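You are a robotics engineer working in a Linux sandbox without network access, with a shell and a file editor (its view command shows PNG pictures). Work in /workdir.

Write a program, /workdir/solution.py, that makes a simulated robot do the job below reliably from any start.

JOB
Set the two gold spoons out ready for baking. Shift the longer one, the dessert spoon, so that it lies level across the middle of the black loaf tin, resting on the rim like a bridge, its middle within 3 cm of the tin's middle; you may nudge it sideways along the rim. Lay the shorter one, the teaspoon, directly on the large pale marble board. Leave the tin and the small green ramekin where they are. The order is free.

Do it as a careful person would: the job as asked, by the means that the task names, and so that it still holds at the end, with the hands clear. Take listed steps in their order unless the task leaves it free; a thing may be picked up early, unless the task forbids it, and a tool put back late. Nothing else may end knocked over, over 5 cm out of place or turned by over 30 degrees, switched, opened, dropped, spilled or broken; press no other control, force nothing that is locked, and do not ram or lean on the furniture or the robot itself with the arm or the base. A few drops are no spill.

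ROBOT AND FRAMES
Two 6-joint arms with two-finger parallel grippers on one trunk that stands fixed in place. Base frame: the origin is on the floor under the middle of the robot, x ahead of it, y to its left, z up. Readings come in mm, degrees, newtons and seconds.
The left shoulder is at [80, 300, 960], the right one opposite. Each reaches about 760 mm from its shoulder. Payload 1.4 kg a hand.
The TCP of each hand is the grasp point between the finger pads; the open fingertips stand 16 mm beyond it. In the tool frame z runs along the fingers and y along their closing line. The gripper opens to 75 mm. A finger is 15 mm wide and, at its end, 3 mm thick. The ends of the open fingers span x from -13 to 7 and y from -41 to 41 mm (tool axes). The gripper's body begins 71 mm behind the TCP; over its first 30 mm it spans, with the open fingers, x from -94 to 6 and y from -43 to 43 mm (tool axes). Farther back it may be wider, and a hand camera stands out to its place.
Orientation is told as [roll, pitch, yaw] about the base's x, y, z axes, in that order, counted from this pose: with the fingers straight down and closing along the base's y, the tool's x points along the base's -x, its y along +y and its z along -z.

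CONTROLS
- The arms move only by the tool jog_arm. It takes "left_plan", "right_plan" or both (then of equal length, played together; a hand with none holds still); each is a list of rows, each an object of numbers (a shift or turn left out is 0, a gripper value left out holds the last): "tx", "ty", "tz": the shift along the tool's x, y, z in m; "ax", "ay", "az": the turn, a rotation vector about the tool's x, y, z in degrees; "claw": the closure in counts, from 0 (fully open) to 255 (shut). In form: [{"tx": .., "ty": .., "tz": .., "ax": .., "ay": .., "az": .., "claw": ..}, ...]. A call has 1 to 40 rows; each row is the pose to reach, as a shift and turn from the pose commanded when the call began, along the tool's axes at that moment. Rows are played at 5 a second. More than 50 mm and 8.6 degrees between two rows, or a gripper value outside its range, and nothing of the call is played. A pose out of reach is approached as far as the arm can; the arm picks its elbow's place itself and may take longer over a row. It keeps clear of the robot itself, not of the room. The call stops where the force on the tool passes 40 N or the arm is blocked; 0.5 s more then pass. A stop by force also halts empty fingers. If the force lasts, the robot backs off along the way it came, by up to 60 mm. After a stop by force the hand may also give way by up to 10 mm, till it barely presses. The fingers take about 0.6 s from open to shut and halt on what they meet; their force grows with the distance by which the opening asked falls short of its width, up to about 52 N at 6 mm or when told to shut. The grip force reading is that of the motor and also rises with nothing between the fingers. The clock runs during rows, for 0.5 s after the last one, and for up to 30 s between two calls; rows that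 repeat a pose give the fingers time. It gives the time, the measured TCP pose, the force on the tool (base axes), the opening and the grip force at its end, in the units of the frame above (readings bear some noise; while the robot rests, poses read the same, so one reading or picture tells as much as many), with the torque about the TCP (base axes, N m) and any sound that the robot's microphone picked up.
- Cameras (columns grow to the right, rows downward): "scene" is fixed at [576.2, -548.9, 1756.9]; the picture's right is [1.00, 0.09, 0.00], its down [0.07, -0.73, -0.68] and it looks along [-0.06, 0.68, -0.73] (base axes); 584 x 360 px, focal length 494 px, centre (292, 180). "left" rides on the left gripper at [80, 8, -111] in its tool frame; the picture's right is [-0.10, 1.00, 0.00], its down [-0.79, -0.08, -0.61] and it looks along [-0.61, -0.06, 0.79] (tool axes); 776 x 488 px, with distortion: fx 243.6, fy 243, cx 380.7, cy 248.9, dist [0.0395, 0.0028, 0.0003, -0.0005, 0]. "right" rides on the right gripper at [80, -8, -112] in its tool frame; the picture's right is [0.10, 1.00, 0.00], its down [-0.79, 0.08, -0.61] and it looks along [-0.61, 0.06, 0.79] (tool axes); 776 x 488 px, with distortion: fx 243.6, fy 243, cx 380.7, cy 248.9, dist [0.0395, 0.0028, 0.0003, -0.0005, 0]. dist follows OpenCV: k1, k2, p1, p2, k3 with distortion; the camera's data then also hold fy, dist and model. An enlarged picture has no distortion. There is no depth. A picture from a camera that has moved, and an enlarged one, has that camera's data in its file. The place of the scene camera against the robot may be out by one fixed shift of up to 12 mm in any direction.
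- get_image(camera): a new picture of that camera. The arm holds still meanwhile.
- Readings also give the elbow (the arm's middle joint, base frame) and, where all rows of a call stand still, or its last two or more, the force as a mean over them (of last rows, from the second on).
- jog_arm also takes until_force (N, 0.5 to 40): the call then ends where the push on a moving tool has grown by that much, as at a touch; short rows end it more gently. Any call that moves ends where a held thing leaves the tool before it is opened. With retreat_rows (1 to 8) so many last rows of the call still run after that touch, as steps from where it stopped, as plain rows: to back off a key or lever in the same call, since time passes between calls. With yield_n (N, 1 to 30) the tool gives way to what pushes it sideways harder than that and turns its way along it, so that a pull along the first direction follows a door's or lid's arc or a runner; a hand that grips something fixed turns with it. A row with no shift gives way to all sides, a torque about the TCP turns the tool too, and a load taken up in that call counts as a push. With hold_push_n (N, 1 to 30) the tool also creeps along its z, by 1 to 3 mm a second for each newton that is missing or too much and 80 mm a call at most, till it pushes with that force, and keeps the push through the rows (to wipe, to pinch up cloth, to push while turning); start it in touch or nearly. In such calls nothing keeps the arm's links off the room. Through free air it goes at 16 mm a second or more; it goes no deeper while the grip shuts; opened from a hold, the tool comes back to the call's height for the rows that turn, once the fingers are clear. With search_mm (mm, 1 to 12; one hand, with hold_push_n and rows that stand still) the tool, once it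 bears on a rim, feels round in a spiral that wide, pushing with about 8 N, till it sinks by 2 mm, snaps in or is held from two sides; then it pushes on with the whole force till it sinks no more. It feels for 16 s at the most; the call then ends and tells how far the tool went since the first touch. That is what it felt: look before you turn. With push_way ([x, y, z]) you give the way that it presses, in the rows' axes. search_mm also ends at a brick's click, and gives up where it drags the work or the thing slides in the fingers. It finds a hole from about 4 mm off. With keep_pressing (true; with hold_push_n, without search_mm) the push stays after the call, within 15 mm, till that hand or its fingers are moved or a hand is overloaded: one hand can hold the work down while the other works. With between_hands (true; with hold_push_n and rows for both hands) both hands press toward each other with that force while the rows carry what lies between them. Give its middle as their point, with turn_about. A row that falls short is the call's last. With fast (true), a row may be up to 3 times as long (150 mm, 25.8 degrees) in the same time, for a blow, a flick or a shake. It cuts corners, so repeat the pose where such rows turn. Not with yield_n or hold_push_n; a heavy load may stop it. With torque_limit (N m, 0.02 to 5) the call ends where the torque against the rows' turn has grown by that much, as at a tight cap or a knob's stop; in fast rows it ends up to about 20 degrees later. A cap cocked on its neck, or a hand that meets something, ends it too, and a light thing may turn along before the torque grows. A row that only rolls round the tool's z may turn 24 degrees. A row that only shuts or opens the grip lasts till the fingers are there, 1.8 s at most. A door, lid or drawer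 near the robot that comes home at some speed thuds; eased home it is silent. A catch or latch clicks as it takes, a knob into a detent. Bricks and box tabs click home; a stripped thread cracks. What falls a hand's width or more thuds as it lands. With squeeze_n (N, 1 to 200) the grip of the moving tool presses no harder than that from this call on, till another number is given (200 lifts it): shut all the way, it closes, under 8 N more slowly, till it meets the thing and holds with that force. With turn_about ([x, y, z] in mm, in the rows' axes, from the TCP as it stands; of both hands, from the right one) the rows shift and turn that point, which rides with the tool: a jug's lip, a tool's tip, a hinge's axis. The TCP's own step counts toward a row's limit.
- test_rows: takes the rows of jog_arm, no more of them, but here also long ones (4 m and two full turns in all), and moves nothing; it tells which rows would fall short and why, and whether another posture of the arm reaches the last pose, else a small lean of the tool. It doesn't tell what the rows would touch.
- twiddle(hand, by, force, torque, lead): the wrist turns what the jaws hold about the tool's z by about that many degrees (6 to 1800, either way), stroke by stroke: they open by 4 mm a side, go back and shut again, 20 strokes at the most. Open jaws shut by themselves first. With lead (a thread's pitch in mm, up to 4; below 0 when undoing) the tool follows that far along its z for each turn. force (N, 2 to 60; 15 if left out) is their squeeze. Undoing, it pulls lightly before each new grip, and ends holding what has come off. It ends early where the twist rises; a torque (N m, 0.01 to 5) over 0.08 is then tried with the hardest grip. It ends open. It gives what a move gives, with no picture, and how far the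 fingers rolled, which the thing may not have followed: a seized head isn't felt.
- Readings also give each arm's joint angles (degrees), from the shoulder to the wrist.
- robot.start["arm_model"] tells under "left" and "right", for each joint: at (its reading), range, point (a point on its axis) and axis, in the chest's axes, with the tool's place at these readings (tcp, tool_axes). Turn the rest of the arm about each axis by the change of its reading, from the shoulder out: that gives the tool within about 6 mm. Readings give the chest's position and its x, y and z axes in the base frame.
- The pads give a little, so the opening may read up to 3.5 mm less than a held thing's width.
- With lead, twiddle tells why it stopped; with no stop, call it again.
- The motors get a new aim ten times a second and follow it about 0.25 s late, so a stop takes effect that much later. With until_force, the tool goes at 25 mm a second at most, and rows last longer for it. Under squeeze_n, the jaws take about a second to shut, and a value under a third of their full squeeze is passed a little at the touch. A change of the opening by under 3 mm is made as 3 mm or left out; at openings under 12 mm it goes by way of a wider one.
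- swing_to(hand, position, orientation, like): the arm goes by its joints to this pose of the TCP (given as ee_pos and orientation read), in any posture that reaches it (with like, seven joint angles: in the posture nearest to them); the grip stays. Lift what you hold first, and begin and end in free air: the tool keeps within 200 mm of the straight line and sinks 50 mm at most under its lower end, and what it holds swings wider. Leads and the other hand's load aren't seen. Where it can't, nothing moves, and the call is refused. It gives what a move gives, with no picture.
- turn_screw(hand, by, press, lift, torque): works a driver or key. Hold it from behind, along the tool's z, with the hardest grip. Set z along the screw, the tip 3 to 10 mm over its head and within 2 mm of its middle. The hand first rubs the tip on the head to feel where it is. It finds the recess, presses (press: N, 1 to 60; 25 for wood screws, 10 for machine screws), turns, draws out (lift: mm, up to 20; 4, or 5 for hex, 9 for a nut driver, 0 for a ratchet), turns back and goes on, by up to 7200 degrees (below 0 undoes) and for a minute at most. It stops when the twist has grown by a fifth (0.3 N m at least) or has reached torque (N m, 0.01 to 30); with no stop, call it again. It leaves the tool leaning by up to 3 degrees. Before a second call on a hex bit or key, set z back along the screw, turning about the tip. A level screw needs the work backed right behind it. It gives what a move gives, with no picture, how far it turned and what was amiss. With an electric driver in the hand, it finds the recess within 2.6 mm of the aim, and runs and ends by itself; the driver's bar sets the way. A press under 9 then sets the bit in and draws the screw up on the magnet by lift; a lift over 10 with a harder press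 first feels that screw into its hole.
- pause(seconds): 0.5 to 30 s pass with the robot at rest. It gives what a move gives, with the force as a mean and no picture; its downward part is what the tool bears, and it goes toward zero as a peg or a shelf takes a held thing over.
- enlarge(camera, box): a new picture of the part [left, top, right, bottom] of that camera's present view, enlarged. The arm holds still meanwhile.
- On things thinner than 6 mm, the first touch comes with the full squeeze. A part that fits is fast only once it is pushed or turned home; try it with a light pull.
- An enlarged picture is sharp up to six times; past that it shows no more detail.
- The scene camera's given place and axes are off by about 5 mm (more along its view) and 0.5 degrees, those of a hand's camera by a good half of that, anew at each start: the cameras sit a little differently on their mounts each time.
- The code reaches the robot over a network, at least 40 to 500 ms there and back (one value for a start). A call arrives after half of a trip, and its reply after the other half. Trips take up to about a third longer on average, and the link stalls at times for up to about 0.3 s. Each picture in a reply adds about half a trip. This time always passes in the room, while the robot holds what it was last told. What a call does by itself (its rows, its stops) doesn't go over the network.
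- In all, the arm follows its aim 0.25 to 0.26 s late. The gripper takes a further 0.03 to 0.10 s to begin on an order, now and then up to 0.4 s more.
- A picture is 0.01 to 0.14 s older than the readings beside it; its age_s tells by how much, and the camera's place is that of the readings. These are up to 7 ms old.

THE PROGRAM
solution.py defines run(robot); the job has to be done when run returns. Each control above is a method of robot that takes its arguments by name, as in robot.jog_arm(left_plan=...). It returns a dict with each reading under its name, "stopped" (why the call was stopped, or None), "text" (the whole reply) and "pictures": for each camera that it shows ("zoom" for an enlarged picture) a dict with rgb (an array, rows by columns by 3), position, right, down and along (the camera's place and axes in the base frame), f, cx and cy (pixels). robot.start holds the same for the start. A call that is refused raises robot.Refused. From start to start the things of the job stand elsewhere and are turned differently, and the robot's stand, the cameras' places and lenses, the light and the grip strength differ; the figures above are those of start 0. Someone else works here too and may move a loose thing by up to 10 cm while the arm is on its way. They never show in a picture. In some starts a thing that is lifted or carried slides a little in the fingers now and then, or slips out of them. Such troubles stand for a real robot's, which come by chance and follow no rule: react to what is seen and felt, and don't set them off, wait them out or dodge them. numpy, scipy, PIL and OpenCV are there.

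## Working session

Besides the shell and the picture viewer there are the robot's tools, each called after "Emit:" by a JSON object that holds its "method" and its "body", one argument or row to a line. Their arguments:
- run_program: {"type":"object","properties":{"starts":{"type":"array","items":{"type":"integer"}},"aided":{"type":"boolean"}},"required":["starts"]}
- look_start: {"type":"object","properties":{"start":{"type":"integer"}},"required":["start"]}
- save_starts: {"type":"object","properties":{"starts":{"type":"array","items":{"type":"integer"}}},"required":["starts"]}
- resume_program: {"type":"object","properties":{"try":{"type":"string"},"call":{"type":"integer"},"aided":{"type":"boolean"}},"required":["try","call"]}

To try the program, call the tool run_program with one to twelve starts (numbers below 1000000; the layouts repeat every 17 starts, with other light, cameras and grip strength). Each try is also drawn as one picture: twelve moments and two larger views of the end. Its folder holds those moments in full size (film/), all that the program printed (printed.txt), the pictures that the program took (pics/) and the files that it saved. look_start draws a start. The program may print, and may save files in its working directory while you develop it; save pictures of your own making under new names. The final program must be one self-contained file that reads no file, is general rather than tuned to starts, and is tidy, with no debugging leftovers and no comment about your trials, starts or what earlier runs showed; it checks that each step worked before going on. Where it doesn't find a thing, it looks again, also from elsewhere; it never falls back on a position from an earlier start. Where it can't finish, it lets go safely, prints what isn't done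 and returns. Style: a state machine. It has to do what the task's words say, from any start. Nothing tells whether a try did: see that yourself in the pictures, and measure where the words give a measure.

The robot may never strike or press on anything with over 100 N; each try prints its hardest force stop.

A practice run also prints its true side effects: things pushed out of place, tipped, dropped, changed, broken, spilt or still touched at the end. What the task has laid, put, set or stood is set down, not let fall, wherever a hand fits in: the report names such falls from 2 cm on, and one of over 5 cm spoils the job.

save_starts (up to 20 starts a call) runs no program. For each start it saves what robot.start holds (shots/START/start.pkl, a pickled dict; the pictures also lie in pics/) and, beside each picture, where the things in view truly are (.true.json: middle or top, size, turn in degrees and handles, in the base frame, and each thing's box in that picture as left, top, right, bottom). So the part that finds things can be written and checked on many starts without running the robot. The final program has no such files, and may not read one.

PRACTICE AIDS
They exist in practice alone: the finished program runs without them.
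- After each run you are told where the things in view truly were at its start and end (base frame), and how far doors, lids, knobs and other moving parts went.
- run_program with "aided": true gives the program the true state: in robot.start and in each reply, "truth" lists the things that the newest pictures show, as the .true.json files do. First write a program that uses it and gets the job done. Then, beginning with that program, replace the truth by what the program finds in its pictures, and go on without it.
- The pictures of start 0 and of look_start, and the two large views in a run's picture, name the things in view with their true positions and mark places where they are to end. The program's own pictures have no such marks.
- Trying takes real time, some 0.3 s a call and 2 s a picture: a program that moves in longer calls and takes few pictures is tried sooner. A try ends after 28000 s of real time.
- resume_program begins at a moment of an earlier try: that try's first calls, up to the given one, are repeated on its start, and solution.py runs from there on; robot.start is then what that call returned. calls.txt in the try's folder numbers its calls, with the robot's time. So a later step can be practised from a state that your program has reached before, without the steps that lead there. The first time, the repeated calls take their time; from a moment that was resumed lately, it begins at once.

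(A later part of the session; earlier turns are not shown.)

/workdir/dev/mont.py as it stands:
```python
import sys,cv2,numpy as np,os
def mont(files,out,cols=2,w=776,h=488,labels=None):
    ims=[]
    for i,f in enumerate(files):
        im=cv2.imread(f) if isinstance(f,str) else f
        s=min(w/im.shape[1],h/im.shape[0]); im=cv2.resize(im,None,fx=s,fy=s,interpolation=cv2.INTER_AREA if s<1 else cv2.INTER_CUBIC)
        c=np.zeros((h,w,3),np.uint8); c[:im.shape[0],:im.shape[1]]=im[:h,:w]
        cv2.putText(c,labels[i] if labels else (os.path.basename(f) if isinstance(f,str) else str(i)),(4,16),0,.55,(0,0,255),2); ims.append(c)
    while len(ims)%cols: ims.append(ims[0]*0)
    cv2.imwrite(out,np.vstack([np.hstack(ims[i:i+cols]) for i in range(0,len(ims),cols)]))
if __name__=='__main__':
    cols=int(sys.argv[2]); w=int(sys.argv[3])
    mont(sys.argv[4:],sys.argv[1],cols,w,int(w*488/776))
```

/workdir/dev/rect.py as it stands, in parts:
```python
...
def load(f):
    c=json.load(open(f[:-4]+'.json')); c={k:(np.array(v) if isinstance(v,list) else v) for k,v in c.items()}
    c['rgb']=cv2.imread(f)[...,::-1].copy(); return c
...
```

View /tmp/a.png

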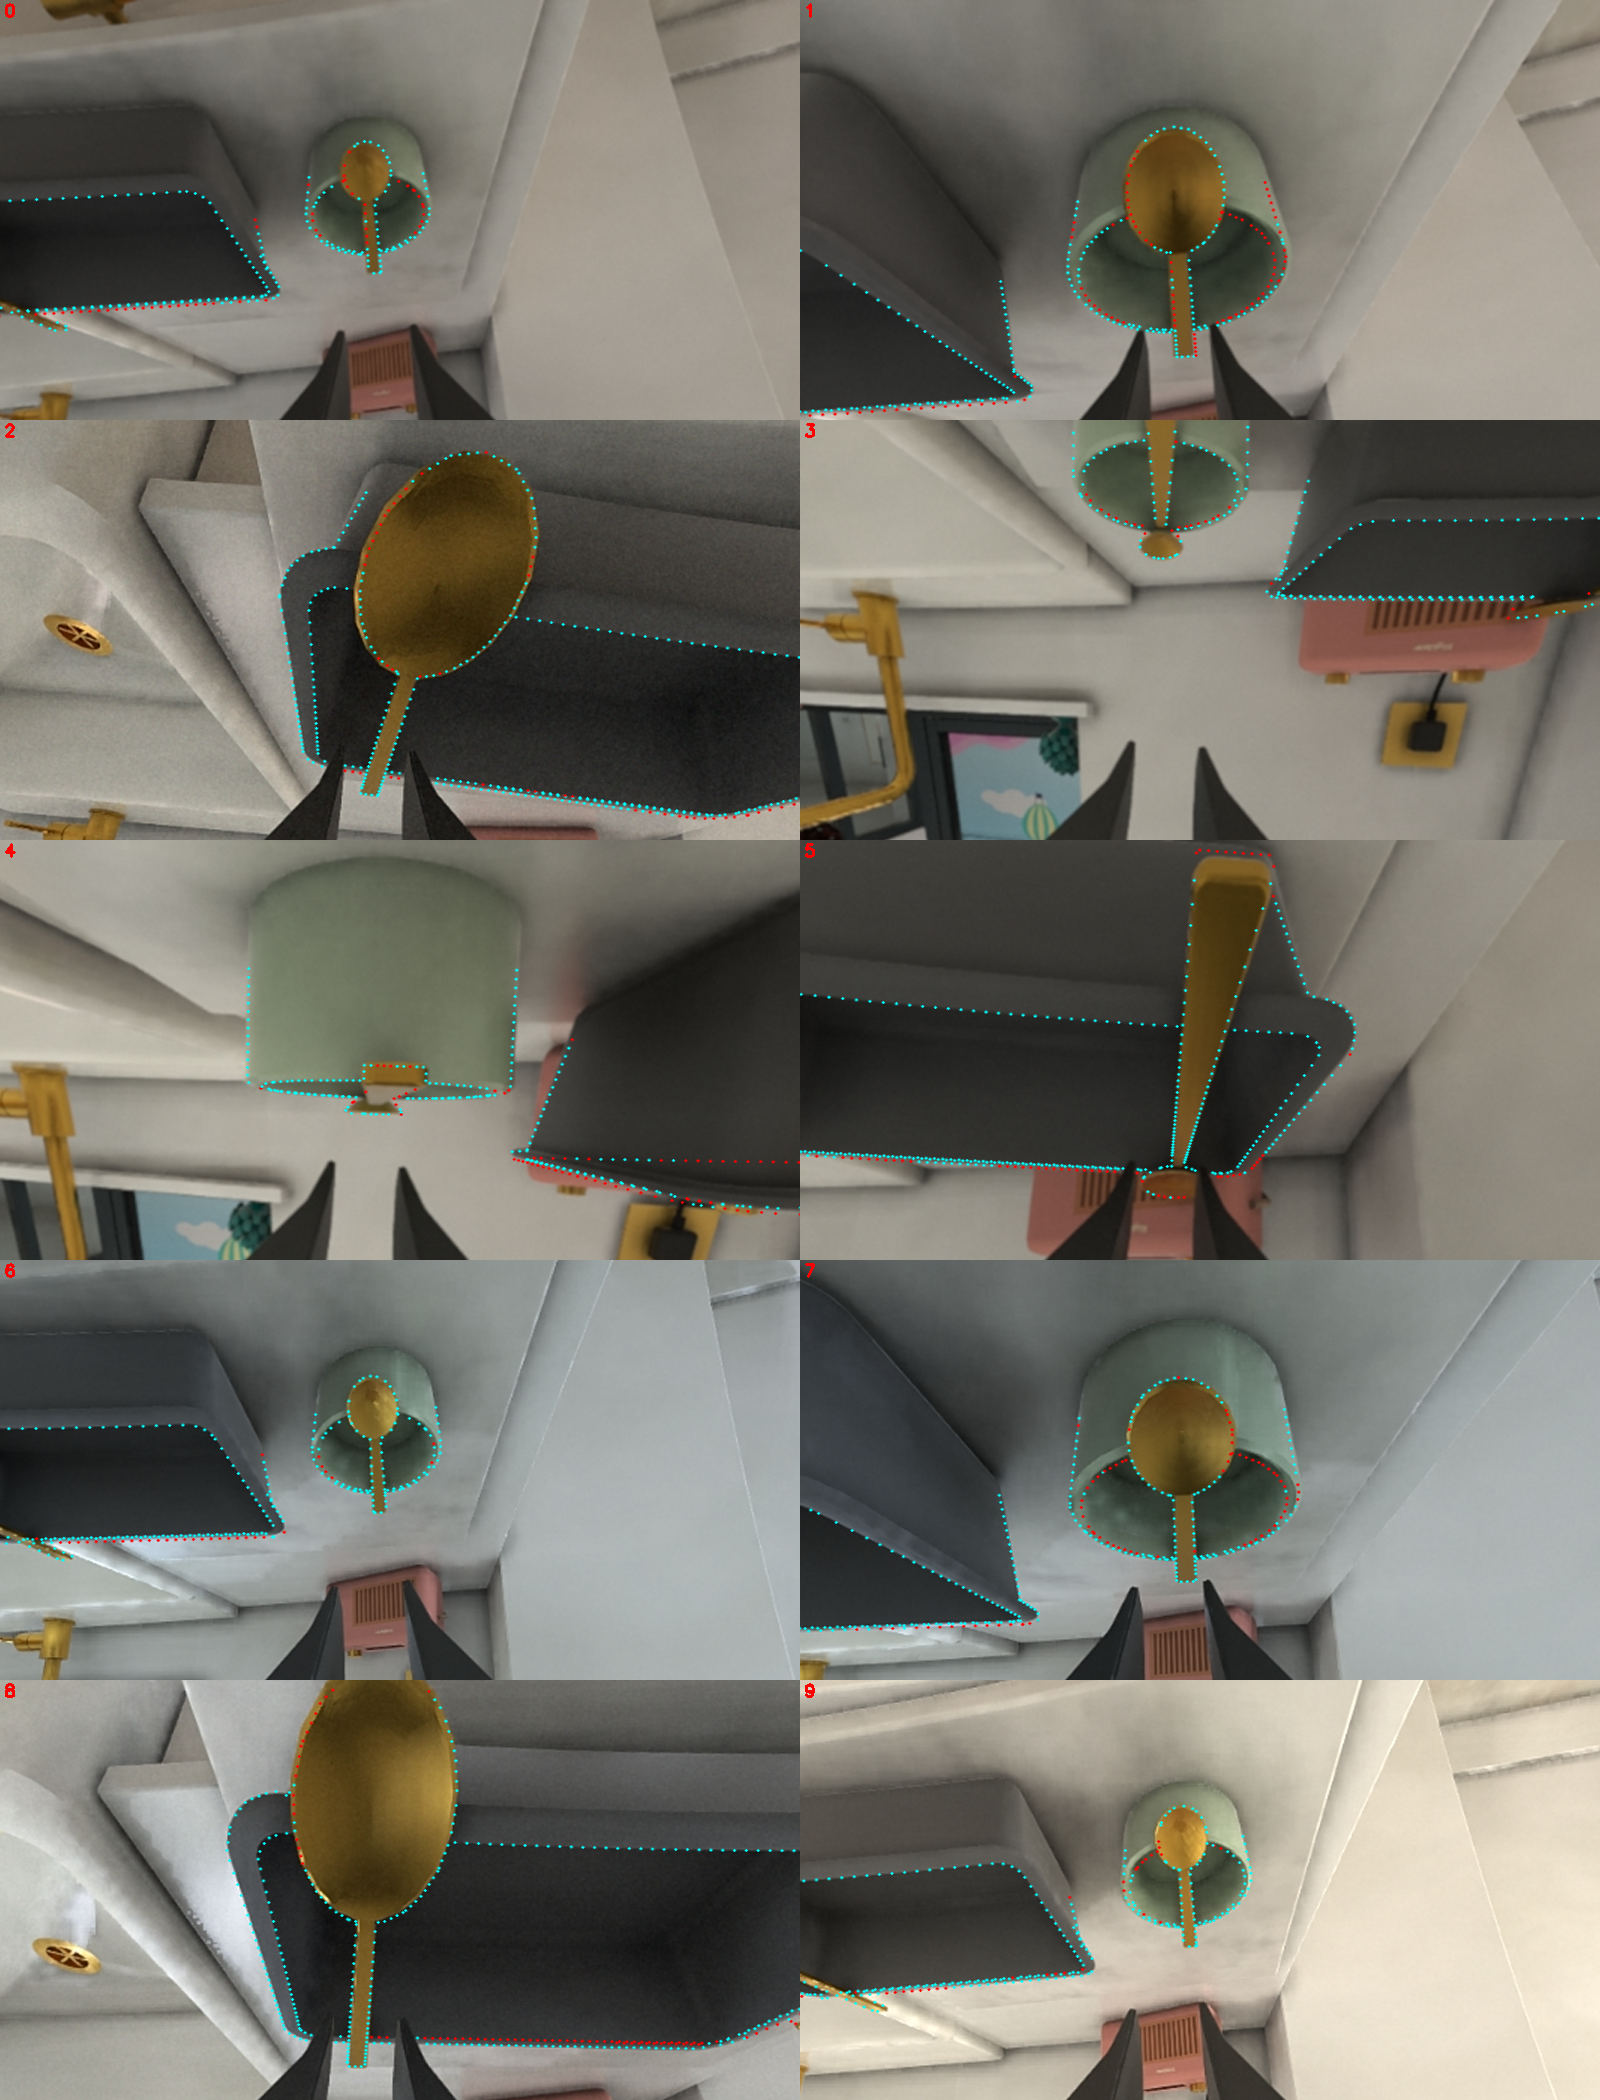

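```bash
cd /workdir; ls; ls dev runs; wc -l dev/*.py; cat dev/p1_geom.py
```

```text
dev
pics
runs
shots
solution.py
start0
dev:
col.py
common.py
dbg.py
explore_head.py
fing.py
g.py
kin.py
mont.py
p1_geom.py
p2_vision.py
reach.py
rect.py
reg.py
t.py

runs:
002_start0
003_start0
004_start0
005_start1
005_start10
005_start11
005_start12
005_start15
005_start16
005_start2
005_start3
005_start4
005_start5
005_start8
005_start9
   24 dev/col.py
   12 dev/common.py
    9 dev/dbg.py
   28 dev/explore_head.py
   33 dev/fing.py
   18 dev/g.py
   36 dev/kin.py
   13 dev/mont.py
  194 dev/p1_geom.py
  183 dev/p2_vision.py
   19 dev/reach.py
   23 dev/rect.py
   36 dev/reg.py
   14 dev/t.py
  642 total
"""Set two spoons out for baking: the dessert spoon across the middle of the loaf
tin, the teaspoon on the marble board.

The scene camera finds the things by fitting their outlines. Each hand then locates
itself against those things with its own camera, since the arm's readings are too
coarse for a 3 mm handle. Lengths are in mm, angles in radians, poses are 4 x 4.
"""
import enum
import itertools
from dataclasses import dataclass, field

import cv2
import numpy as np
from scipy.ndimage import gaussian_filter1d, map_coordinates, maximum_filter
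from scipy.spatial import ConvexHull
from scipy.spatial.transform import Rotation

DEG = np.pi / 180
UP = np.array([0.0, 0.0, 1.0])
FINGERS_DOWN = np.diag([-1.0, 1.0, -1.0])

TIN_LENGTH, TIN_WIDTH, TIN_HEIGHT, TIN_RIM = 250.0, 130.0, 70.0, 8.0
RAMEKIN_RADIUS, RAMEKIN_HEIGHT, RAMEKIN_WALL = 42.0, 42.0, 4.0
BOARD_LENGTH, BOARD_WIDTH, BOARD_THICKNESS = 440.0, 330.0, 16.0
HANDLE_THICKNESS, BOWL_HEIGHT = 3.0, 7.0
FULL_OPENING = 75.0


# --------------------------------------------------------------------------- geometry

def turn(vector):
    """Rotation matrices from rotation vectors."""
    return Rotation.from_rotvec(vector).as_matrix()


def turn_vector(rotation):
    return Rotation.from_matrix(rotation).as_rotvec()


def pose_of(position, rotation=np.eye(3)):
    position, rotation = np.asarray(position, float), np.asarray(rotation, float)
    pose = np.zeros(np.broadcast_shapes(position.shape[:-1], rotation.shape[:-2]) + (4, 4))
    pose[..., :3, :3], pose[..., :3, 3], pose[..., 3, 3] = rotation, position, 1
    return pose


def flat_pose(position, yaw):
    return pose_of(position, turn(np.multiply.outer(yaw, UP)))


def shifted(pose, shift):
    return pose_of(pose[..., :3, 3] + shift, pose[..., :3, :3])


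def inverse(pose):
    return np.linalg.inv(pose)


def apply(pose, points):
    """Points (n x 3) under one pose, or under each of a stack of poses."""
    return points @ np.swapaxes(pose[..., :3, :3], -1, -2) + pose[..., None, :3, 3]


def difference(pose, origin):
    """Shift and rotation vector, in base axes, that lead from origin to pose."""
    return np.r_[pose[:3, 3] - origin[:3, 3], turn_vector(pose[:3, :3] @ origin[:3, :3].T)]


def stepped(pose, step):
    """The pose after a shift and a turn about its own origin, both in base axes."""
    return pose_of(pose[:3, 3] + step[..., :3], turn(step[..., 3:]) @ pose[:3, :3])


def yaw_of(pose):
    return np.arctan2(pose[..., 1, 0], pose[..., 0, 0])


def wrapped(angle, period=2 * np.pi):
    return (angle + period / 2) % period - period / 2


def unit(vectors):
    return vectors / np.maximum(np.linalg.norm(vectors, axis=-1, keepdims=True), 1e-9)


def ellipse(half_x, half_y, z, centre_x=0.0, count=28):
    angle = np.arange(count) * 2 * np.pi / count
    return np.c_[centre_x + half_x * np.cos(angle), half_y * np.sin(angle), np.full(count, z)]


def rounded_rectangle(length, width, radius, z):
    ring = ellipse(radius, radius, 0, count=16) @ turn(UP * np.pi / 16).T
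    return ring + np.sign(ring) * [length / 2 - radius, width / 2 - radius, 0] + z * UP


def corners(xs, ys, zs):
    return np.array(list(itertools.product(xs, ys, zs)), float)


class Convex:
    """A convex part. A hollow one is open at its top face."""

    def __init__(self, *clouds, hollow=False):
        points = np.vstack(clouds)
        hull = ConvexHull(points)
        self.hollow = hollow
        self.points = points[hull.vertices]
        self.facets = hull.equations
        self.planes = np.unique(hull.equations.round(5), axis=0)
        pairs = [(i, j) for i, row in enumerate(hull.neighbors) for j in row if i < j]
        self.edge_facets = np.array(pairs)
        self.edges = np.array([points[np.intersect1d(hull.simplices[i], hull.simplices[j])]
                               for i, j in pairs])

    def outline(self, eye):
        """The edges that bound the part as seen from eye."""
        facing = (self.facets[:, :3] @ eye + self.facets[:, 3] > 0)[self.edge_facets]
        return self.edges[facing[:, 0] != facing[:, 1]]

    def blocks(self, eye, targets, reach):
        """Which lines of sight meet the part within reach times the way to their target."""
        rate = (targets - eye) @ self.planes[:, :3].T
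        rate[np.abs(rate) < 1e-9] = 1e-9
        time = -(self.planes[:, :3] @ eye + self.planes[:, 3]) / rate
        entries = np.where(rate < 0, time, -np.inf)
        enter, leave = entries.max(1), np.where(rate > 0, time, np.inf).min(1)
        met = (enter < leave) & (enter < reach) & (leave > 0)
        if self.hollow:
            met &= ~((self.planes[entries.argmax(1), 2] > 0.99) & (leave > reach))
        return met


@dataclass(eq=False)
class Body:
    """Something with a pose: a thing, a hand, or the stand of a camera."""
    name: str
    colour: str = "dark"
    parts: list = field(default_factory=list)
    mouth: Convex = None
    pose: np.ndarray = field(default_factory=lambda: np.eye(4))

    @property
    def position(self):
        return self.pose[:3, 3]


S=dict(tl=250,tw=130,tr=18,tf=3,il=234,iw=114,ir=10,wl=238,ww=118,bl=214,bw=94,wr=13,rr=43,rh=41,rb=40,ri=39,ht=3,neck=6,bh=7,b1=.97,b2=.75,b3=.3,
 dl=184,dbl=57,dbw=37,de=11,sl=134,sbl=41.5,sbw=27,se=11,
 ftx=6.5,ftz=16,ft=2.6,fwz=-12,fwt=7.9,frz=-54,frt=26,fwx=-27,frx=-60,fr0=0,fr1=.4,fr2=1.2,ftx2=-5,fx1=6.9,fx2=6.1)
class Spoon(Body):
    """The origin lies under the spoon's middle; x runs from the bowl to the handle's end."""

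    def __init__(self, name, length, bowl_length, bowl_width, end_width):
        self.length, self.bowl_width, self.end_width = length, bowl_width, end_width
        self.neck = bowl_length - length / 2
        rings = [ellipse(bowl_length / 2 * size, bowl_width / 2 * size, z, self.neck - bowl_length / 2, 20)
                 for size, z in ((1, S['bh']), (S['b1'], 5.2), (S['b2'], 2.2), (S['b3'], 0.0))]
        ends = [corners([x], [-self.width_at(x) / 2, self.width_at(x) / 2], [0, S['ht']])
                for x in (self.neck, length / 2)]
        super().__init__(name, "gold", [Convex(*rings), Convex(*ends)])

    def width_at(self, x):
        return np.interp(x, [self.neck, self.length / 2], [S['neck'], self.end_width])


def make_tin():
    """The origin lies under the tin's middle; x runs along it."""
    rim = [rounded_rectangle(S['tl'], S['tw'], S['tr'], z) for z in (TIN_HEIGHT, TIN_HEIGHT - S['tf'])]
    wall = [rounded_rectangle(S['wl'], S['ww'], S['wr'], TIN_HEIGHT), rounded_rectangle(S['bl'], S['bw'], S['wr'], 3)]
    mouth = [rounded_rectangle(S['il'], S['iw'], S['ir'], z) for z in (TIN_HEIGHT + 0.1, TIN_HEIGHT + 0.2)]
    return Body("loaf tin", "dark", [Convex(*rim, hollow=True), Convex(*wall, hollow=True)], Convex(*mouth))


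def make_ramekin():
    rings = [ellipse(radius, radius, z) for radius, z in ((S['rr']-1, RAMEKIN_HEIGHT),(S['rr'],S['rh']), (S['rb'], 3))]
    mouth = [ellipse(S['ri'], S['ri'], z) for z in (RAMEKIN_HEIGHT + 0.1, RAMEKIN_HEIGHT + 0.2)]
    return Body("ramekin", "green", [Convex(*rings, hollow=True)], Convex(*mouth))


def gripper_parts(opening, camera_y):
    """Fingertips, finger roots, body, motor, camera stalk and camera, in the tool frame."""
    def section(sign, z, x_from, x_to, thickness, relief):
        return corners([x_from, x_to], sign * (opening / 2 + np.array([relief, thickness])), [z])

    tip, waist, root = (S['ftz'], S['ftx2'],S['ftx'], S['ft'], S['fr0']), (S['fwz'], S['fwx'],S['fx1'], S['fwt'], S['fr1']), (S['frz'], S['frx'],S['fx2'], S['frt'], S['fr2'])
    fingers = [Convex(section(sign, *a), section(sign, *b))
               for a, b in ((tip, waist), (waist, root)) for sign in (-1, 1)]
    half = max(48, opening / 2 + 27)
    return fingers + [
        Convex(corners([-94, 6.5], [-half, half], [-87, -52])),
        Convex(ellipse(30, 30, -87, -44, 12), ellipse(30, 30, -195, -44, 12)),
        Convex(corners([-16, 76], [camera_y - 5, camera_y + 5], [-126, -114])),
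        Convex(corners([72, 102], [camera_y - 13, camera_y + 13], [-135, -105]))]
```

```bash
cd /workdir; cat dev/p2_vision.py; cat dev/common.py; cat dev/dbg.py; cat dev/reg.py
```

```text
# ----------------------------------------------------------------------------- vision

class View:
    """One picture, from a camera that sits at `mount` on the body `rig`."""

    def __init__(self, picture, rig, mount):
        self.rig, self.mount = rig, mount
        self.focal = np.array([picture["f"], picture.get("fy", picture["f"])], float)
        self.centre = np.array([picture["cx"], picture["cy"]], float)
        self.distortion = np.asarray(picture.get("dist", np.zeros(5)), float)
        self.rgb = picture["rgb"]
        self.size = np.array(self.rgb.shape[1::-1])
        self.channels = self._colour_channels()

    def _colour_channels(self):
        """How gold, green and dark each pixel is, whatever the light; about 1 on such a thing."""
        log = np.log(cv2.GaussianBlur(self.rgb.astype(np.float32), (0, 0), 0.6) + 12)
        red, blue = log[..., 0] - log[..., 1], log[..., 2] - log[..., 1]
        bright = (self.rgb[..., 1] >= np.percentile(self.rgb[..., 1], 55)) & (np.abs(blue) < 0.3)
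        red, blue = red - np.median(red[bright]), blue - np.median(blue[bright])
        gold = np.minimum(-blue, 2 * red - blue) - 2 * np.maximum(red - 0.35, 0)
        return {"gold": np.clip(gold / 0.9, 0, 1),
                "green": np.clip(np.minimum(-red, 0.03 - blue) / 0.1, 0, 1) * (gold < 0.35),
                "dark": (np.median(log[..., 1][bright]) - log[..., 1]) / 0.7}

    @property
    def camera(self):
        return self.rig.pose @ self.mount

    @property
    def eye(self):
        return self.camera[:3, 3]

    def _local(self, points):
        camera = self.camera
        return (points - camera[:3, 3]) @ camera[:3, :3]

    def project(self, points):
        local = self._local(points)
        x, y = np.moveaxis(local[..., :2] / np.maximum(local[..., 2:], 1.0), -1, 0)
        k1, k2, p1, p2, k3 = self.distortion
        r2 = np.minimum(x * x + y * y, 9.0)
        radial = 1 + r2 * (k1 + r2 * (k2 + r2 * k3))
        return self.centre + self.focal * np.stack([x * radial + 2 * p1 * x * y + p2 * (r2 + 2 * x * x),
                                                    y * radial + 2 * p2 * x * y + p1 * (r2 + 2 * y * y)], -1)

    def frames(self, points, margin=4):
        pixels = self.project(points)
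        inside = (pixels > margin) & (pixels < self.size - 1 - margin)
        return inside.all(-1) & (self._local(points)[..., 2] > 15)

    def sample(self, colour, pixels):
        return map_coordinates(self.channels[colour], np.moveaxis(pixels[..., ::-1], -1, 0) - PIXEL_MIDDLE,
                               order=1, mode="nearest")

    def on_plane(self, pixels, z):
        """Where the lines of sight through undistorted pixels meet the level z."""
        rays = np.c_[(pixels - self.centre) / self.focal, np.ones(len(pixels))] @ self.camera[:3, :3].T
        return self.eye + rays * ((z - self.eye[2]) / rays[:, 2:])


PIXEL_MIDDLE = 0.5


def camera_pose(picture):
    axes = np.column_stack([picture["right"], picture["down"], picture["along"]])
    return pose_of(picture["position"], Rotation.from_matrix(axes).as_matrix())


class Outline:
    """Points on a body's visible outline in one view, and the edges found near them."""

    def __init__(self, view, body, others, search):
        self.view, self.body = view, body
        found = [self._match(*self._visible(body.parts, others, body.colour), body.colour, search)]
        if body.mouth is not None:
            found.append(self._match(*self._visible([body.mouth], others, None), "dark", search))
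        self.points, self.normals, self.edges, self.weights = map(np.concatenate, zip(*found))

    def _visible(self, parts, others, colour):
        """Samples the parts' outline wherever nothing hides it and no such colour lies behind it."""
        view, body = self.view, self.body
        eye = apply(inverse(body.pose), view.eye[None])[0]
        points, outward = [], []
        for part in parts:
            edges = part.outline(eye)
            along = edges[:, 1] - edges[:, 0]
            side = unit(np.cross(along, edges[:, 0] - eye))
            side *= np.sign(((edges[:, 0] - part.points.mean(0)) * side).sum(1))[:, None]
            angles = np.linalg.norm(unit(edges[:, 1] - eye) - unit(edges[:, 0] - eye), axis=1)
            ends = np.r_[0, np.cumsum(angles * view.focal[0])]
            places = np.arange(2, ends[-1], max(4, ends[-1] / 220))
            index = np.searchsorted(ends, places) - 1
            share = (places - ends[index]) / (ends[index + 1] - ends[index])
            points.append(edges[index, 0] + along[index] * share[:, None])
            outward.append(side[index])
        points, outward = np.vstack(points), np.vstack(outward) @ body.pose[:3, :3].T
        world = apply(body.pose, points)
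        pixel = np.linalg.norm(world - view.eye, axis=1, keepdims=True) / view.focal[0]
        keep = view.frames(world)
        if body.mouth is not None:
            keep &= points[:, 2] > 10  # The foot is lost in its shadow.
        for other in {body, *others} - ({body} if colour is None else set()):
            back = inverse(other.pose)
            other_eye = apply(back, view.eye[None])[0]
            reach = np.inf if other.colour == colour else 0.999
            for offset in (2.5,) if other is body else (-3.0, 3.0):
                targets = apply(back, world + outward * pixel * offset)
                for part in other.parts:
                    keep[keep] = ~part.blocks(other_eye, targets[keep], reach)
        world, outward = world[keep], outward[keep]
        pixels = view.project(world)
        tangents = view.project(world + 0.05 * unit(np.cross(outward, world - view.eye))) - pixels
        normals = unit(tangents[:, ::-1] * [1, -1])
        normals *= np.sign(((view.project(world + 0.05 * outward) - pixels) * normals).sum(1))[:, None]
        return points[keep], pixels, normals

    def _match(self, points, pixels, normals, colour, search):
        """Looks up to `search` pixels along each normal for the place where the colour ends."""
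        offsets = np.arange(-search - 4, search + 4.1, 0.5)
        lines = pixels[:, None] + offsets[:, None] * normals[:, None]
        tangents = normals[:, None, ::-1] * [1, -1]
        profile = np.mean([self.view.sample(colour, lines + side * tangents) for side in (-1.5, 0, 1.5)], 0)
        drop = -7 * gaussian_filter1d(profile, 2.0, axis=1, order=1, mode="nearest")
        peaks = (drop >= np.roll(drop, 1, 1)) & (drop >= np.roll(drop, -1, 1))
        nearness = np.exp(-0.5 * (offsets / search) ** 2) * (np.abs(offsets) <= search)
        best = np.clip((drop * peaks * nearness).argmax(1), 1, len(offsets) - 2)
        before, peak, after = (drop[np.arange(len(best)), best + k] for k in (-1, 0, 1))
        curvature = np.minimum(before - 2 * peak + after, -1e-6)
        offset = offsets[best] + np.clip(0.25 * (before - after) / curvature, -0.5, 0.5)
        weights = np.clip((peak - 0.08) / 0.3, 0, 1) * (np.abs(offset) <= search)
        return points, normals, pixels + offset[:, None] * normals, weights

    def misses(self):
        pixels = self.view.project(apply(self.body.pose, self.points))
        return ((pixels - self.edges) * self.normals).sum(1)

    def agreeing(self):
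        return (np.abs(self.misses()) < 2) & (self.weights > 0.05)


def fit(sightings, freedom, searches):
    """Moves bodies until their outlines lie on the edges in the pictures.

    sightings: (view, body, bodies that may hide it). freedom: for each body that may
    move, how far (three shifts, three turns) it is likely to. Returns the share of
    each sighting's outline that agrees, and the number of its points.
    """
    bodies = list(freedom)
    origins = [body.pose for body in bodies]
    stiffness = np.concatenate([1 / np.maximum(freedom[body], 1e-6) ** 2 for body in bodies])
    for search in searches:
        outlines = [Outline(*sighting, search) for sighting in sightings]
        for tolerance in (search, search / 2, search / 3):
            normal = np.diag(stiffness)
            gradient = stiffness * np.concatenate([difference(b.pose, o) for b, o in zip(bodies, origins)])
            for outline in outlines:
                world, miss = apply(outline.body.pose, outline.points), outline.misses()
                pixels = outline.view.project(world)
                slope = np.stack([((outline.view.project(world + 0.01 * axis) - pixels) * outline.normals).sum(1)
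                                  for axis in np.eye(3)], 1) / 0.01
                jacobian = np.zeros((len(world), 6 * len(bodies)))
                for k, body in enumerate(bodies):
                    sign = int(body is outline.body) - int(body is outline.view.rig)
                    jacobian[:, 6 * k:6 * k + 6] = sign * np.c_[slope, np.cross(world - body.position, slope)]
                scale = max(tolerance, 1.2)
                weights = outline.weights / (1 + (miss / scale) ** 2) ** 2 / (2 * scale) ** 2
                normal += jacobian.T @ (jacobian * weights[:, None])
                gradient += jacobian.T @ (miss * weights)
            for body, step in zip(bodies, np.linalg.solve(normal, -gradient).reshape(-1, 6)):
                body.pose = stepped(body.pose, step)
    return [agreement(*sighting) for sighting in sightings]


def agreement(view, body, others):
    good = Outline(view, body, others, 4).agreeing()
    return good.sum() / max(len(good), 1), len(good)


def freedom_of(xy=0.0, z=0.0, lean=0.0, yaw=0.0):
    return np.array([xy, xy, z, lean * DEG, lean * DEG, yaw * DEG])

import pickle,json,sys,glob,os
D=os.path.dirname(os.path.abspath(__file__))
for f in sorted(glob.glob(D+'/p[0-9]_*.py'))+[D+'/dbg.py']: exec(compile(open(f).read(),f,'exec'))
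from mont import mont
np.set_printoptions(precision=1,suppress=True,linewidth=200)
def read_pose(r,side): return pose_of(r[side+'_ee_pos'],Rotation.from_euler('xyz',r[side+'_orientation'],degrees=True).as_matrix()@FINGERS_DOWN)
def true_things(truth):
    T={o['name']:o for o in truth}
    tin,ram=make_tin(),make_ramekin(); d=Spoon('dessert spoon',S['dl'],S['dbl'],S['dbw'],S['de']); t=Spoon('teaspoon',S['sl'],S['sbl'],S['sbw'],S['se'])
    for b,dy in((tin,0),(ram,0),(d,-90),(t,-90)):
        o=T[b.name]; b.pose=flat_pose(o['centre'][:2]+[o['foot_top_z'][0]],(o['yaw']+dy)*DEG)
    return [tin,ram,d,t]
def overlay(view,bodies,others=None,scale=1):
    im=cv2.resize(view.rgb[...,::-1].copy(),None,fx=scale,fy=scale,interpolation=cv2.INTER_CUBIC)
    for b in bodies:
        o=Outline(view,b,bodies if others is None else others,4)
        if not len(o.points): continue
        px=view.project(apply(b.pose,o.points)); good=o.agreeing()
        for p,g in zip(px,good):
            cv2.circle(im,(int((p[0]*scale-.5)*16),int((p[1]*scale-.5)*16)),14,(255,255,0) if g else (0,0,255),-1,cv2.LINE_AA,4)
    return im
from common import *
def calib(d,h):
    hp=read_pose(d,h); mount=inverse(hp)@camera_pose(d['pictures'][h])
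    rig=Body('cam',pose=mount.copy()); v=View(d['pictures'][h],rig,np.eye(4))
    P=gripper_parts(d[h+'_grip_width'],0)
    fit([(v,Body('fingers','dark',P[:4]),[Body('palm','dark',P[4:6])])],{rig:freedom_of(3,3,.3,.3)},(12,8,5,3,3))
    return rig.pose
def load(s):
    L=pickle.load(open(f'../runs/005_start{s}/log.pkl','rb')); st=L[0][1]
    rig=Body('stand',pose=pose_of(true_things(st['truth'])[0].position))
    vs=[View(r['pictures']['zoom'],rig,inverse(rig.pose)@camera_pose(r['pictures']['zoom'])) for t,r in L if t=='zoom']
    M={h:calib(st,h) for h in('left','right')}; hv=[]
    for t,r in L:
        if t=='jog': last=r
        if t=='img':
            h=list(r['pictures'])[0]; w=last[h+'_grip_width']
            hand=Body(h,'dark',gripper_parts(w,0)[:6],pose=read_pose(last,h))
            v=View(r['pictures'][h],hand,M[h]); v.read=hand.pose.copy(); v.q=last[h+'_joint angles']; hv.append(v)
    return st,vs,hv
def scene_fit(st,vs):
    things=true_things(st['truth']); rig=vs[0].rig
    fit([(vs[0],b,things) for b in things],{rig:freedom_of(10,10,.5,.5)},(24,16,10,6,4))
    fr={rig:freedom_of(10,10,.5,.5)}; fr.update({b:freedom_of(1,0,0,.5) for b in things})
    fit([(v,b,things) for v in vs[1:] for b in things],fr,(8,5,3,3))
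    return things
if __name__=='__main__':
  ims=[]
  for s in (2,3,5,8,9,10,11,12,15,16):
    st,vs,hv=load(s); things=scene_fit(st,vs); print('start',s)
    for i,v in enumerate(hv):
        if i%6==0: continue
        a=fit([(v,b,things+[v.rig]) for b in things],{v.rig:freedom_of(10,10,4,4)},(40,30,22,16,10,6,4,3))
        e=difference(v.rig.pose,v.read)
        print('  ',v.rig.name[0],np.array(v.q)[[0,1,3,4,5,6]].round(),'dp',e[:3],'dr',e[3:]/DEG,[f'{x:.2f}/{n}' for x,n in a])
        if s in(2,3,8,12,16) and i in(1,4,10): ims.append(overlay(v,things,things+[v.rig],1.5)[:420,200:1000])
  mont(ims[:10],'/tmp/a.png',2,800,420)
```

```bash
cd /workdir; cat dev/kin.py; cat solution.py; cat shots/0/*.true.json | head -150; ls shots/0 shots/0/pics
```

```text
import numpy as np
from scipy.spatial.transform import Rotation as Rot
R0=np.diag([-1.,1.,-1.])
def rot(v): return Rot.from_rotvec(v).as_matrix()
def rpy2R(o): return Rot.from_euler('xyz',o,degrees=True).as_matrix()@R0
def R2rpy(R): return Rot.from_matrix(R@R0.T).as_euler('xyz',degrees=True)
J=[0,1,3,4,5,6]
class Arm:
    def __init__(s,start,side):
        m=start['arm_model'][side]; s.side=side
        c=np.array(start['chest position']); A=np.array(start['chest axes']).T
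        s.q0=np.radians(np.array(m['at'])[J]); s.lim=np.radians(np.array(m['range'])[J])
        s.pt=np.array(m['point'])[J]@A.T+c; s.ax=np.array(m['axis'])[J]@A.T
        s.ax/=np.linalg.norm(s.ax,axis=1)[:,None]
        s.p0=A@np.array(m['tcp'])+c; s.Rt=Rot.from_matrix(A@np.array(m['tool_axes']).T).as_matrix()
    def fk(s,q,full=False):
        R=np.eye(3);t=np.zeros(3);P=[];A=[]
        for i in range(6):
            P.append(R@s.pt[i]+t);A.append(R@s.ax[i])
            r=rot(s.ax[i]*(q[i]-s.q0[i])); t=t+R@(s.pt[i]-r@s.pt[i]); R=R@r
        p=R@s.p0+t; Rt=R@s.Rt
        return (p,Rt,np.array(P),np.array(A)) if full else (p,Rt)
    def ik(s,p,R,q=None,it=60,margin=0):
        q=s.q0.copy() if q is None else q.copy()
        for _ in range(it):
            pp,RR,P,A=s.fk(q,True)
            e=np.r_[p-pp,200*Rot.from_matrix(R@RR.T).as_rotvec()]
            if np.linalg.norm(e)<.05:break
            Jm=np.vstack([np.cross(A,pp-P).T,200*A.T])
            d=np.linalg.solve(Jm.T@Jm+25*np.eye(6),Jm.T@e)
            d*=min(1,.4/np.abs(d).max())
            q=np.clip(q+d,s.lim[:,0]+margin,s.lim[:,1]-margin)
        return q,np.linalg.norm(e)
def toolR(az,tilt,roll=0):
    # fingers lean forward (towards azimuth az) by tilt from straight down
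    return rot([0,0,np.radians(az)])@rot([np.radians(roll),0,0])@rot([0,-np.radians(tilt),0])@R0
import numpy as np
from scipy.spatial.transform import Rotation as Rot
R0=np.diag([-1.,1.,-1.])
def rot(v): return Rot.from_rotvec(v).as_matrix()
def rpy2R(o): return Rot.from_euler('xyz',o,degrees=True).as_matrix()@R0
def R2rpy(R): return Rot.from_matrix(R@R0.T).as_euler('xyz',degrees=True)
J=[0,1,3,4,5,6]
class Arm:
    def __init__(s,start,side):
        m=start['arm_model'][side]; s.side=side
        c=np.array(start['chest position']); A=np.array(start['chest axes']).T
        s.q0=np.radians(np.array(m['at'])[J]); s.lim=np.radians(np.array(m['range'])[J])
        s.pt=np.array(m['point'])[J]@A.T+c; s.ax=np.array(m['axis'])[J]@A.T
        s.ax/=np.linalg.norm(s.ax,axis=1)[:,None]
        s.p0=A@np.array(m['tcp'])+c; s.Rt=Rot.from_matrix(A@np.array(m['tool_axes']).T).as_matrix()
    def fk(s,q,full=False):
        R=np.eye(3);t=np.zeros(3);P=[];A=[]
        for i in range(6):
            P.append(R@s.pt[i]+t);A.append(R@s.ax[i])
            r=rot(s.ax[i]*(q[i]-s.q0[i])); t=t+R@(s.pt[i]-r@s.pt[i]); R=R@r
        p=R@s.p0+t; Rt=R@s.Rt
        return (p,Rt,np.array(P),np.array(A)) if full else (p,Rt)
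    def ik(s,p,R,q=None,it=60,margin=0):
        q=s.q0.copy() if q is None else q.copy()
        for _ in range(it):
            pp,RR,P,A=s.fk(q,True)
            e=np.r_[p-pp,200*Rot.from_matrix(R@RR.T).as_rotvec()]
            if np.linalg.norm(e)<.05:break
            Jm=np.vstack([np.cross(A,pp-P).T,200*A.T])
            d=np.linalg.solve(Jm.T@Jm+25*np.eye(6),Jm.T@e)
            d*=min(1,.4/np.abs(d).max())
            q=np.clip(q+d,s.lim[:,0]+margin,s.lim[:,1]-margin)
        return q,np.linalg.norm(e)
def toolR(az,tilt,roll=0):
    # fingers lean forward (towards azimuth az) by tilt from straight down
    return rot([0,0,np.radians(az)])@rot([np.radians(roll),0,0])@rot([0,-np.radians(tilt),0])@R0
import pickle,os
LOG=[]
def keep(tag,r):
    LOG.append((tag,{k:v for k,v in r.items()}))
    return r
def proj(c,P):
    d=np.array(P,float)-c['position']; z=d@c['along']
    return np.array([c['cx']+c['f']*(d@c['right'])/z,c['cy']+c['f']*(d@c['down'])/z])
np.set_printoptions(precision=1,suppress=True,linewidth=200)
class H:
    def __init__(s,robot,side):
        s.r=robot;s.side=side;st=robot.start;s.arm=Arm(st,side);s.p=np.array(st[side+'_ee_pos']);s.R=rpy2R(st[side+'_orientation'])
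    def go(s,p,R,step=30,hold=0,opt={},**kw):
        p=np.array(p,float)
        q,e=s.arm.ik(p,R)
        d=s.R.T@(p-s.p); w=np.degrees(Rot.from_matrix(s.R.T@R).as_rotvec())
        n=int(max(1,np.ceil(np.linalg.norm(d)/step),np.ceil(np.linalg.norm(w)/6)))
        rows=[dict(zip(('tx','ty','tz','ax','ay','az'),map(float,np.r_[d/1000,w]*min(1,i/n))),**kw) for i in range(1,n+1+hold)]
        r=keep('jog',s.r.jog_arm(**{s.side+'_plan':rows},**opt)); s.p,s.R=p,R
        Rm=rpy2R(r[s.side+'_orientation'])
        print(r['t'],'ik',round(e,1),'err',np.array(r[s.side+'_ee_pos'])-p,np.degrees(Rot.from_matrix(Rm@R.T).as_rotvec()),'F',r[s.side+'_force'],r['stopped'],r[s.side+'_grip_width'])
        if 'reach' in r['text']: print(r['text'])
        return r
    def look(s): return keep('img',s.r.get_image(camera=s.side))
def zoom(robot,P,w,h):
    sc=robot.start['pictures']['scene']
    u,v=proj(sc,P); u=np.clip(u,w/2,584-w/2);v=np.clip(v,h/2,360-h/2)
    return keep('zoom',robot.enlarge(camera='scene',box=[int(u-w/2),int(v-h/2),int(u+w/2),int(v+h/2)]))
def jgo(h,p,R,**kw):
    q0,_=h.arm.ik(h.p,h.R); q1,e=h.arm.ik(np.array(p,float),R)
    n=int(max(2,np.ceil(np.degrees(np.abs(q1-q0)).max()/3)))
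    rows=[]
    for i in range(1,n+1):
        pp,RR=h.arm.fk(q0+(q1-q0)*i/n)
        rows.append(dict(zip(('tx','ty','tz','ax','ay','az'),map(float,np.r_[h.R.T@(pp-h.p)/1000,np.degrees(Rot.from_matrix(h.R.T@RR).as_rotvec())])),**kw))
    r=keep('jog',h.r.jog_arm(**{h.side+'_plan':rows})); h.p,h.R=pp,RR
    if r['stopped'] or 'reach' in r['text']: print(r['text'])
def run(robot):
    st=robot.start; keep('start',st); T={o['name']:o for o in st['truth']}
    hs={k:H(robot,k) for k in('left','right')}
    mid=(np.array(T['loaf tin']['centre'])*.7+.3*np.array(T['ramekin']['centre']))
    sc=st['pictures']['scene']; s=sc['f']/np.linalg.norm(mid-sc['position'])
    zoom(robot,T['marble pastry board']['centre'],min(580,700*s),min(358,700*s*.616))
    zoom(robot,T['loaf tin']['centre'],480*s,480*s*.616)
    zoom(robot,T['teaspoon']['centre'],260*s,260*s*.616)
    az=(T['teaspoon']['yaw']+180)%180-90
    for name in('teaspoon','dessert spoon'):
        c=np.array(T[name]['centre']); best=None
        for k,h in hs.items():
            for tilt in range(20,66,4):
                if h.arm.ik(c+[0,0,35],toolR(az,tilt),margin=.08)[1]<1:
                    if best is None or tilt<best[0]: best=(tilt,h)
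                    break
        if best is None: continue
        tilt,h=best; tilt+=4; y=300 if h.side=='left' else -300
        d=np.array([np.cos(np.radians(az)),np.sin(np.radians(az)),0])
        h.go(h.p+[-30,0,110],toolR(0,10)); park=[300,y,1100]
        jgo(h,park,toolR(0,30)); h.look()
        jgo(h,c-90*d+[0,0,130],toolR(az,max(tilt,38)),claw=170); h.look()
        h.go(c-30*d+[0,0,75],toolR(az,tilt+3)); h.look()
        h.go(c+[0,0,45],toolR(az,tilt)); h.look()
        h.go(c+[0,0,37],toolR(az,tilt)); h.look()
        h.go(c-90*d+[0,0,130],toolR(az,max(tilt,38))); h.look()
        jgo(h,park,toolR(0,30),claw=0); jgo(h,[300,y,950],toolR(0,5))
    pickle.dump(LOG,open('log.pkl','wb'))
shots/0:
pics
start.pkl

shots/0/pics:
000_left.json
000_left.png
000_left.true.json
000_right.json
000_right.png
000_right.true.json
000_scene.json
000_scene.png
000_scene.true.jsoncat: 'shots/0/*.true.json': No such file or directory
```

```bash
cd /workdir; python3 -c "
import json
for o in json.load(open('shots/0/pics/000_scene.true.json')): print(o)
" | cut -c1-400; cat dev/mont.py; cat dev/rect.py; python3 dev/mont.py /tmp/a.png 3 584 shots/{0,1,2,3,4,5,6,7,8}/pics/000_scene.png; python3 dev/mont.py /tmp/b.png 3 584 shots/{9,10,11,12,13,14,15,16}/pics/000_scene.png
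```

```text
time_s
things
import sys,cv2,numpy as np,os
def mont(files,out,cols=2,w=776,h=488,labels=None):
    ims=[]
    for i,f in enumerate(files):
        im=cv2.imread(f) if isinstance(f,str) else f
        s=min(w/im.shape[1],h/im.shape[0]); im=cv2.resize(im,None,fx=s,fy=s,interpolation=cv2.INTER_AREA if s<1 else cv2.INTER_CUBIC)
        c=np.zeros((h,w,3),np.uint8); c[:im.shape[0],:im.shape[1]]=im[:h,:w]
        cv2.putText(c,labels[i] if labels else (os.path.basename(f) if isinstance(f,str) else str(i)),(4,16),0,.55,(0,0,255),2); ims.append(c)
    while len(ims)%cols: ims.append(ims[0]*0)
    cv2.imwrite(out,np.vstack([np.hstack(ims[i:i+cols]) for i in range(0,len(ims),cols)]))
if __name__=='__main__':
    cols=int(sys.argv[2]); w=int(sys.argv[3])
    mont(sys.argv[4:],sys.argv[1],cols,w,int(w*488/776))
import json,cv2,numpy as np
def load(f):
    c=json.load(open(f[:-4]+'.json')); c={k:(np.array(v) if isinstance(v,list) else v) for k,v in c.items()}
    c['rgb']=cv2.imread(f)[...,::-1].copy(); return c
def proj(c,P):
    d=np.asarray(P,float)-c['position']; z=d@c['along']; x=d@c['right']/z; y=d@c['down']/z
    if 'dist' in c:
        k1,k2,p1,p2,k3=c['dist']; r=x*x+y*y; s=1+k1*r+k2*r*r+k3*r**3
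        x,y=x*s+2*p1*x*y+p2*(r+2*x*x),y*s+p1*(r+2*y*y)+2*p2*x*y
    return np.stack([c['cx']+c['f']*x,c['cy']+c.get('fy',c['f'])*y],-1)
def rect(c,ctr,yaw,w,h,s):
    a=np.radians(yaw); u=np.array([np.cos(a),np.sin(a),0]); v=np.array([np.sin(a),-np.cos(a),0])
    X,Y=np.meshgrid((np.arange(w*s)-w*s/2)/s,(np.arange(h*s)-h*s/2)/s)
    uv=proj(c,np.array(ctr)+X[...,None]*u+Y[...,None]*v).astype('f4')
    im=cv2.remap(c['rgb'],uv[...,0],uv[...,1],cv2.INTER_CUBIC)[...,::-1].copy()
    im=(255*(im/255.)**.7).astype('u1')
    for x in range(-w//2//10*10,w//2,10):
        for y in range(-h//2//10*10,h//2,10):
            cv2.circle(im,(int((x+w/2)*s),int((y+h/2)*s)),1,(0,0,255) if x and y else (255,255,0),-1)
    return im
if __name__=='__main__':
    a=load('../runs/002_start0/pics/001_zoom.png'); b=load('../runs/002_start0/pics/002_zoom.png')
    cv2.imwrite('/tmp/a.png',np.vstack([rect(a,[579,-22,1000],-1,220,110,7),rect(b,[595,263,972],-1,220,120,7)]))
```

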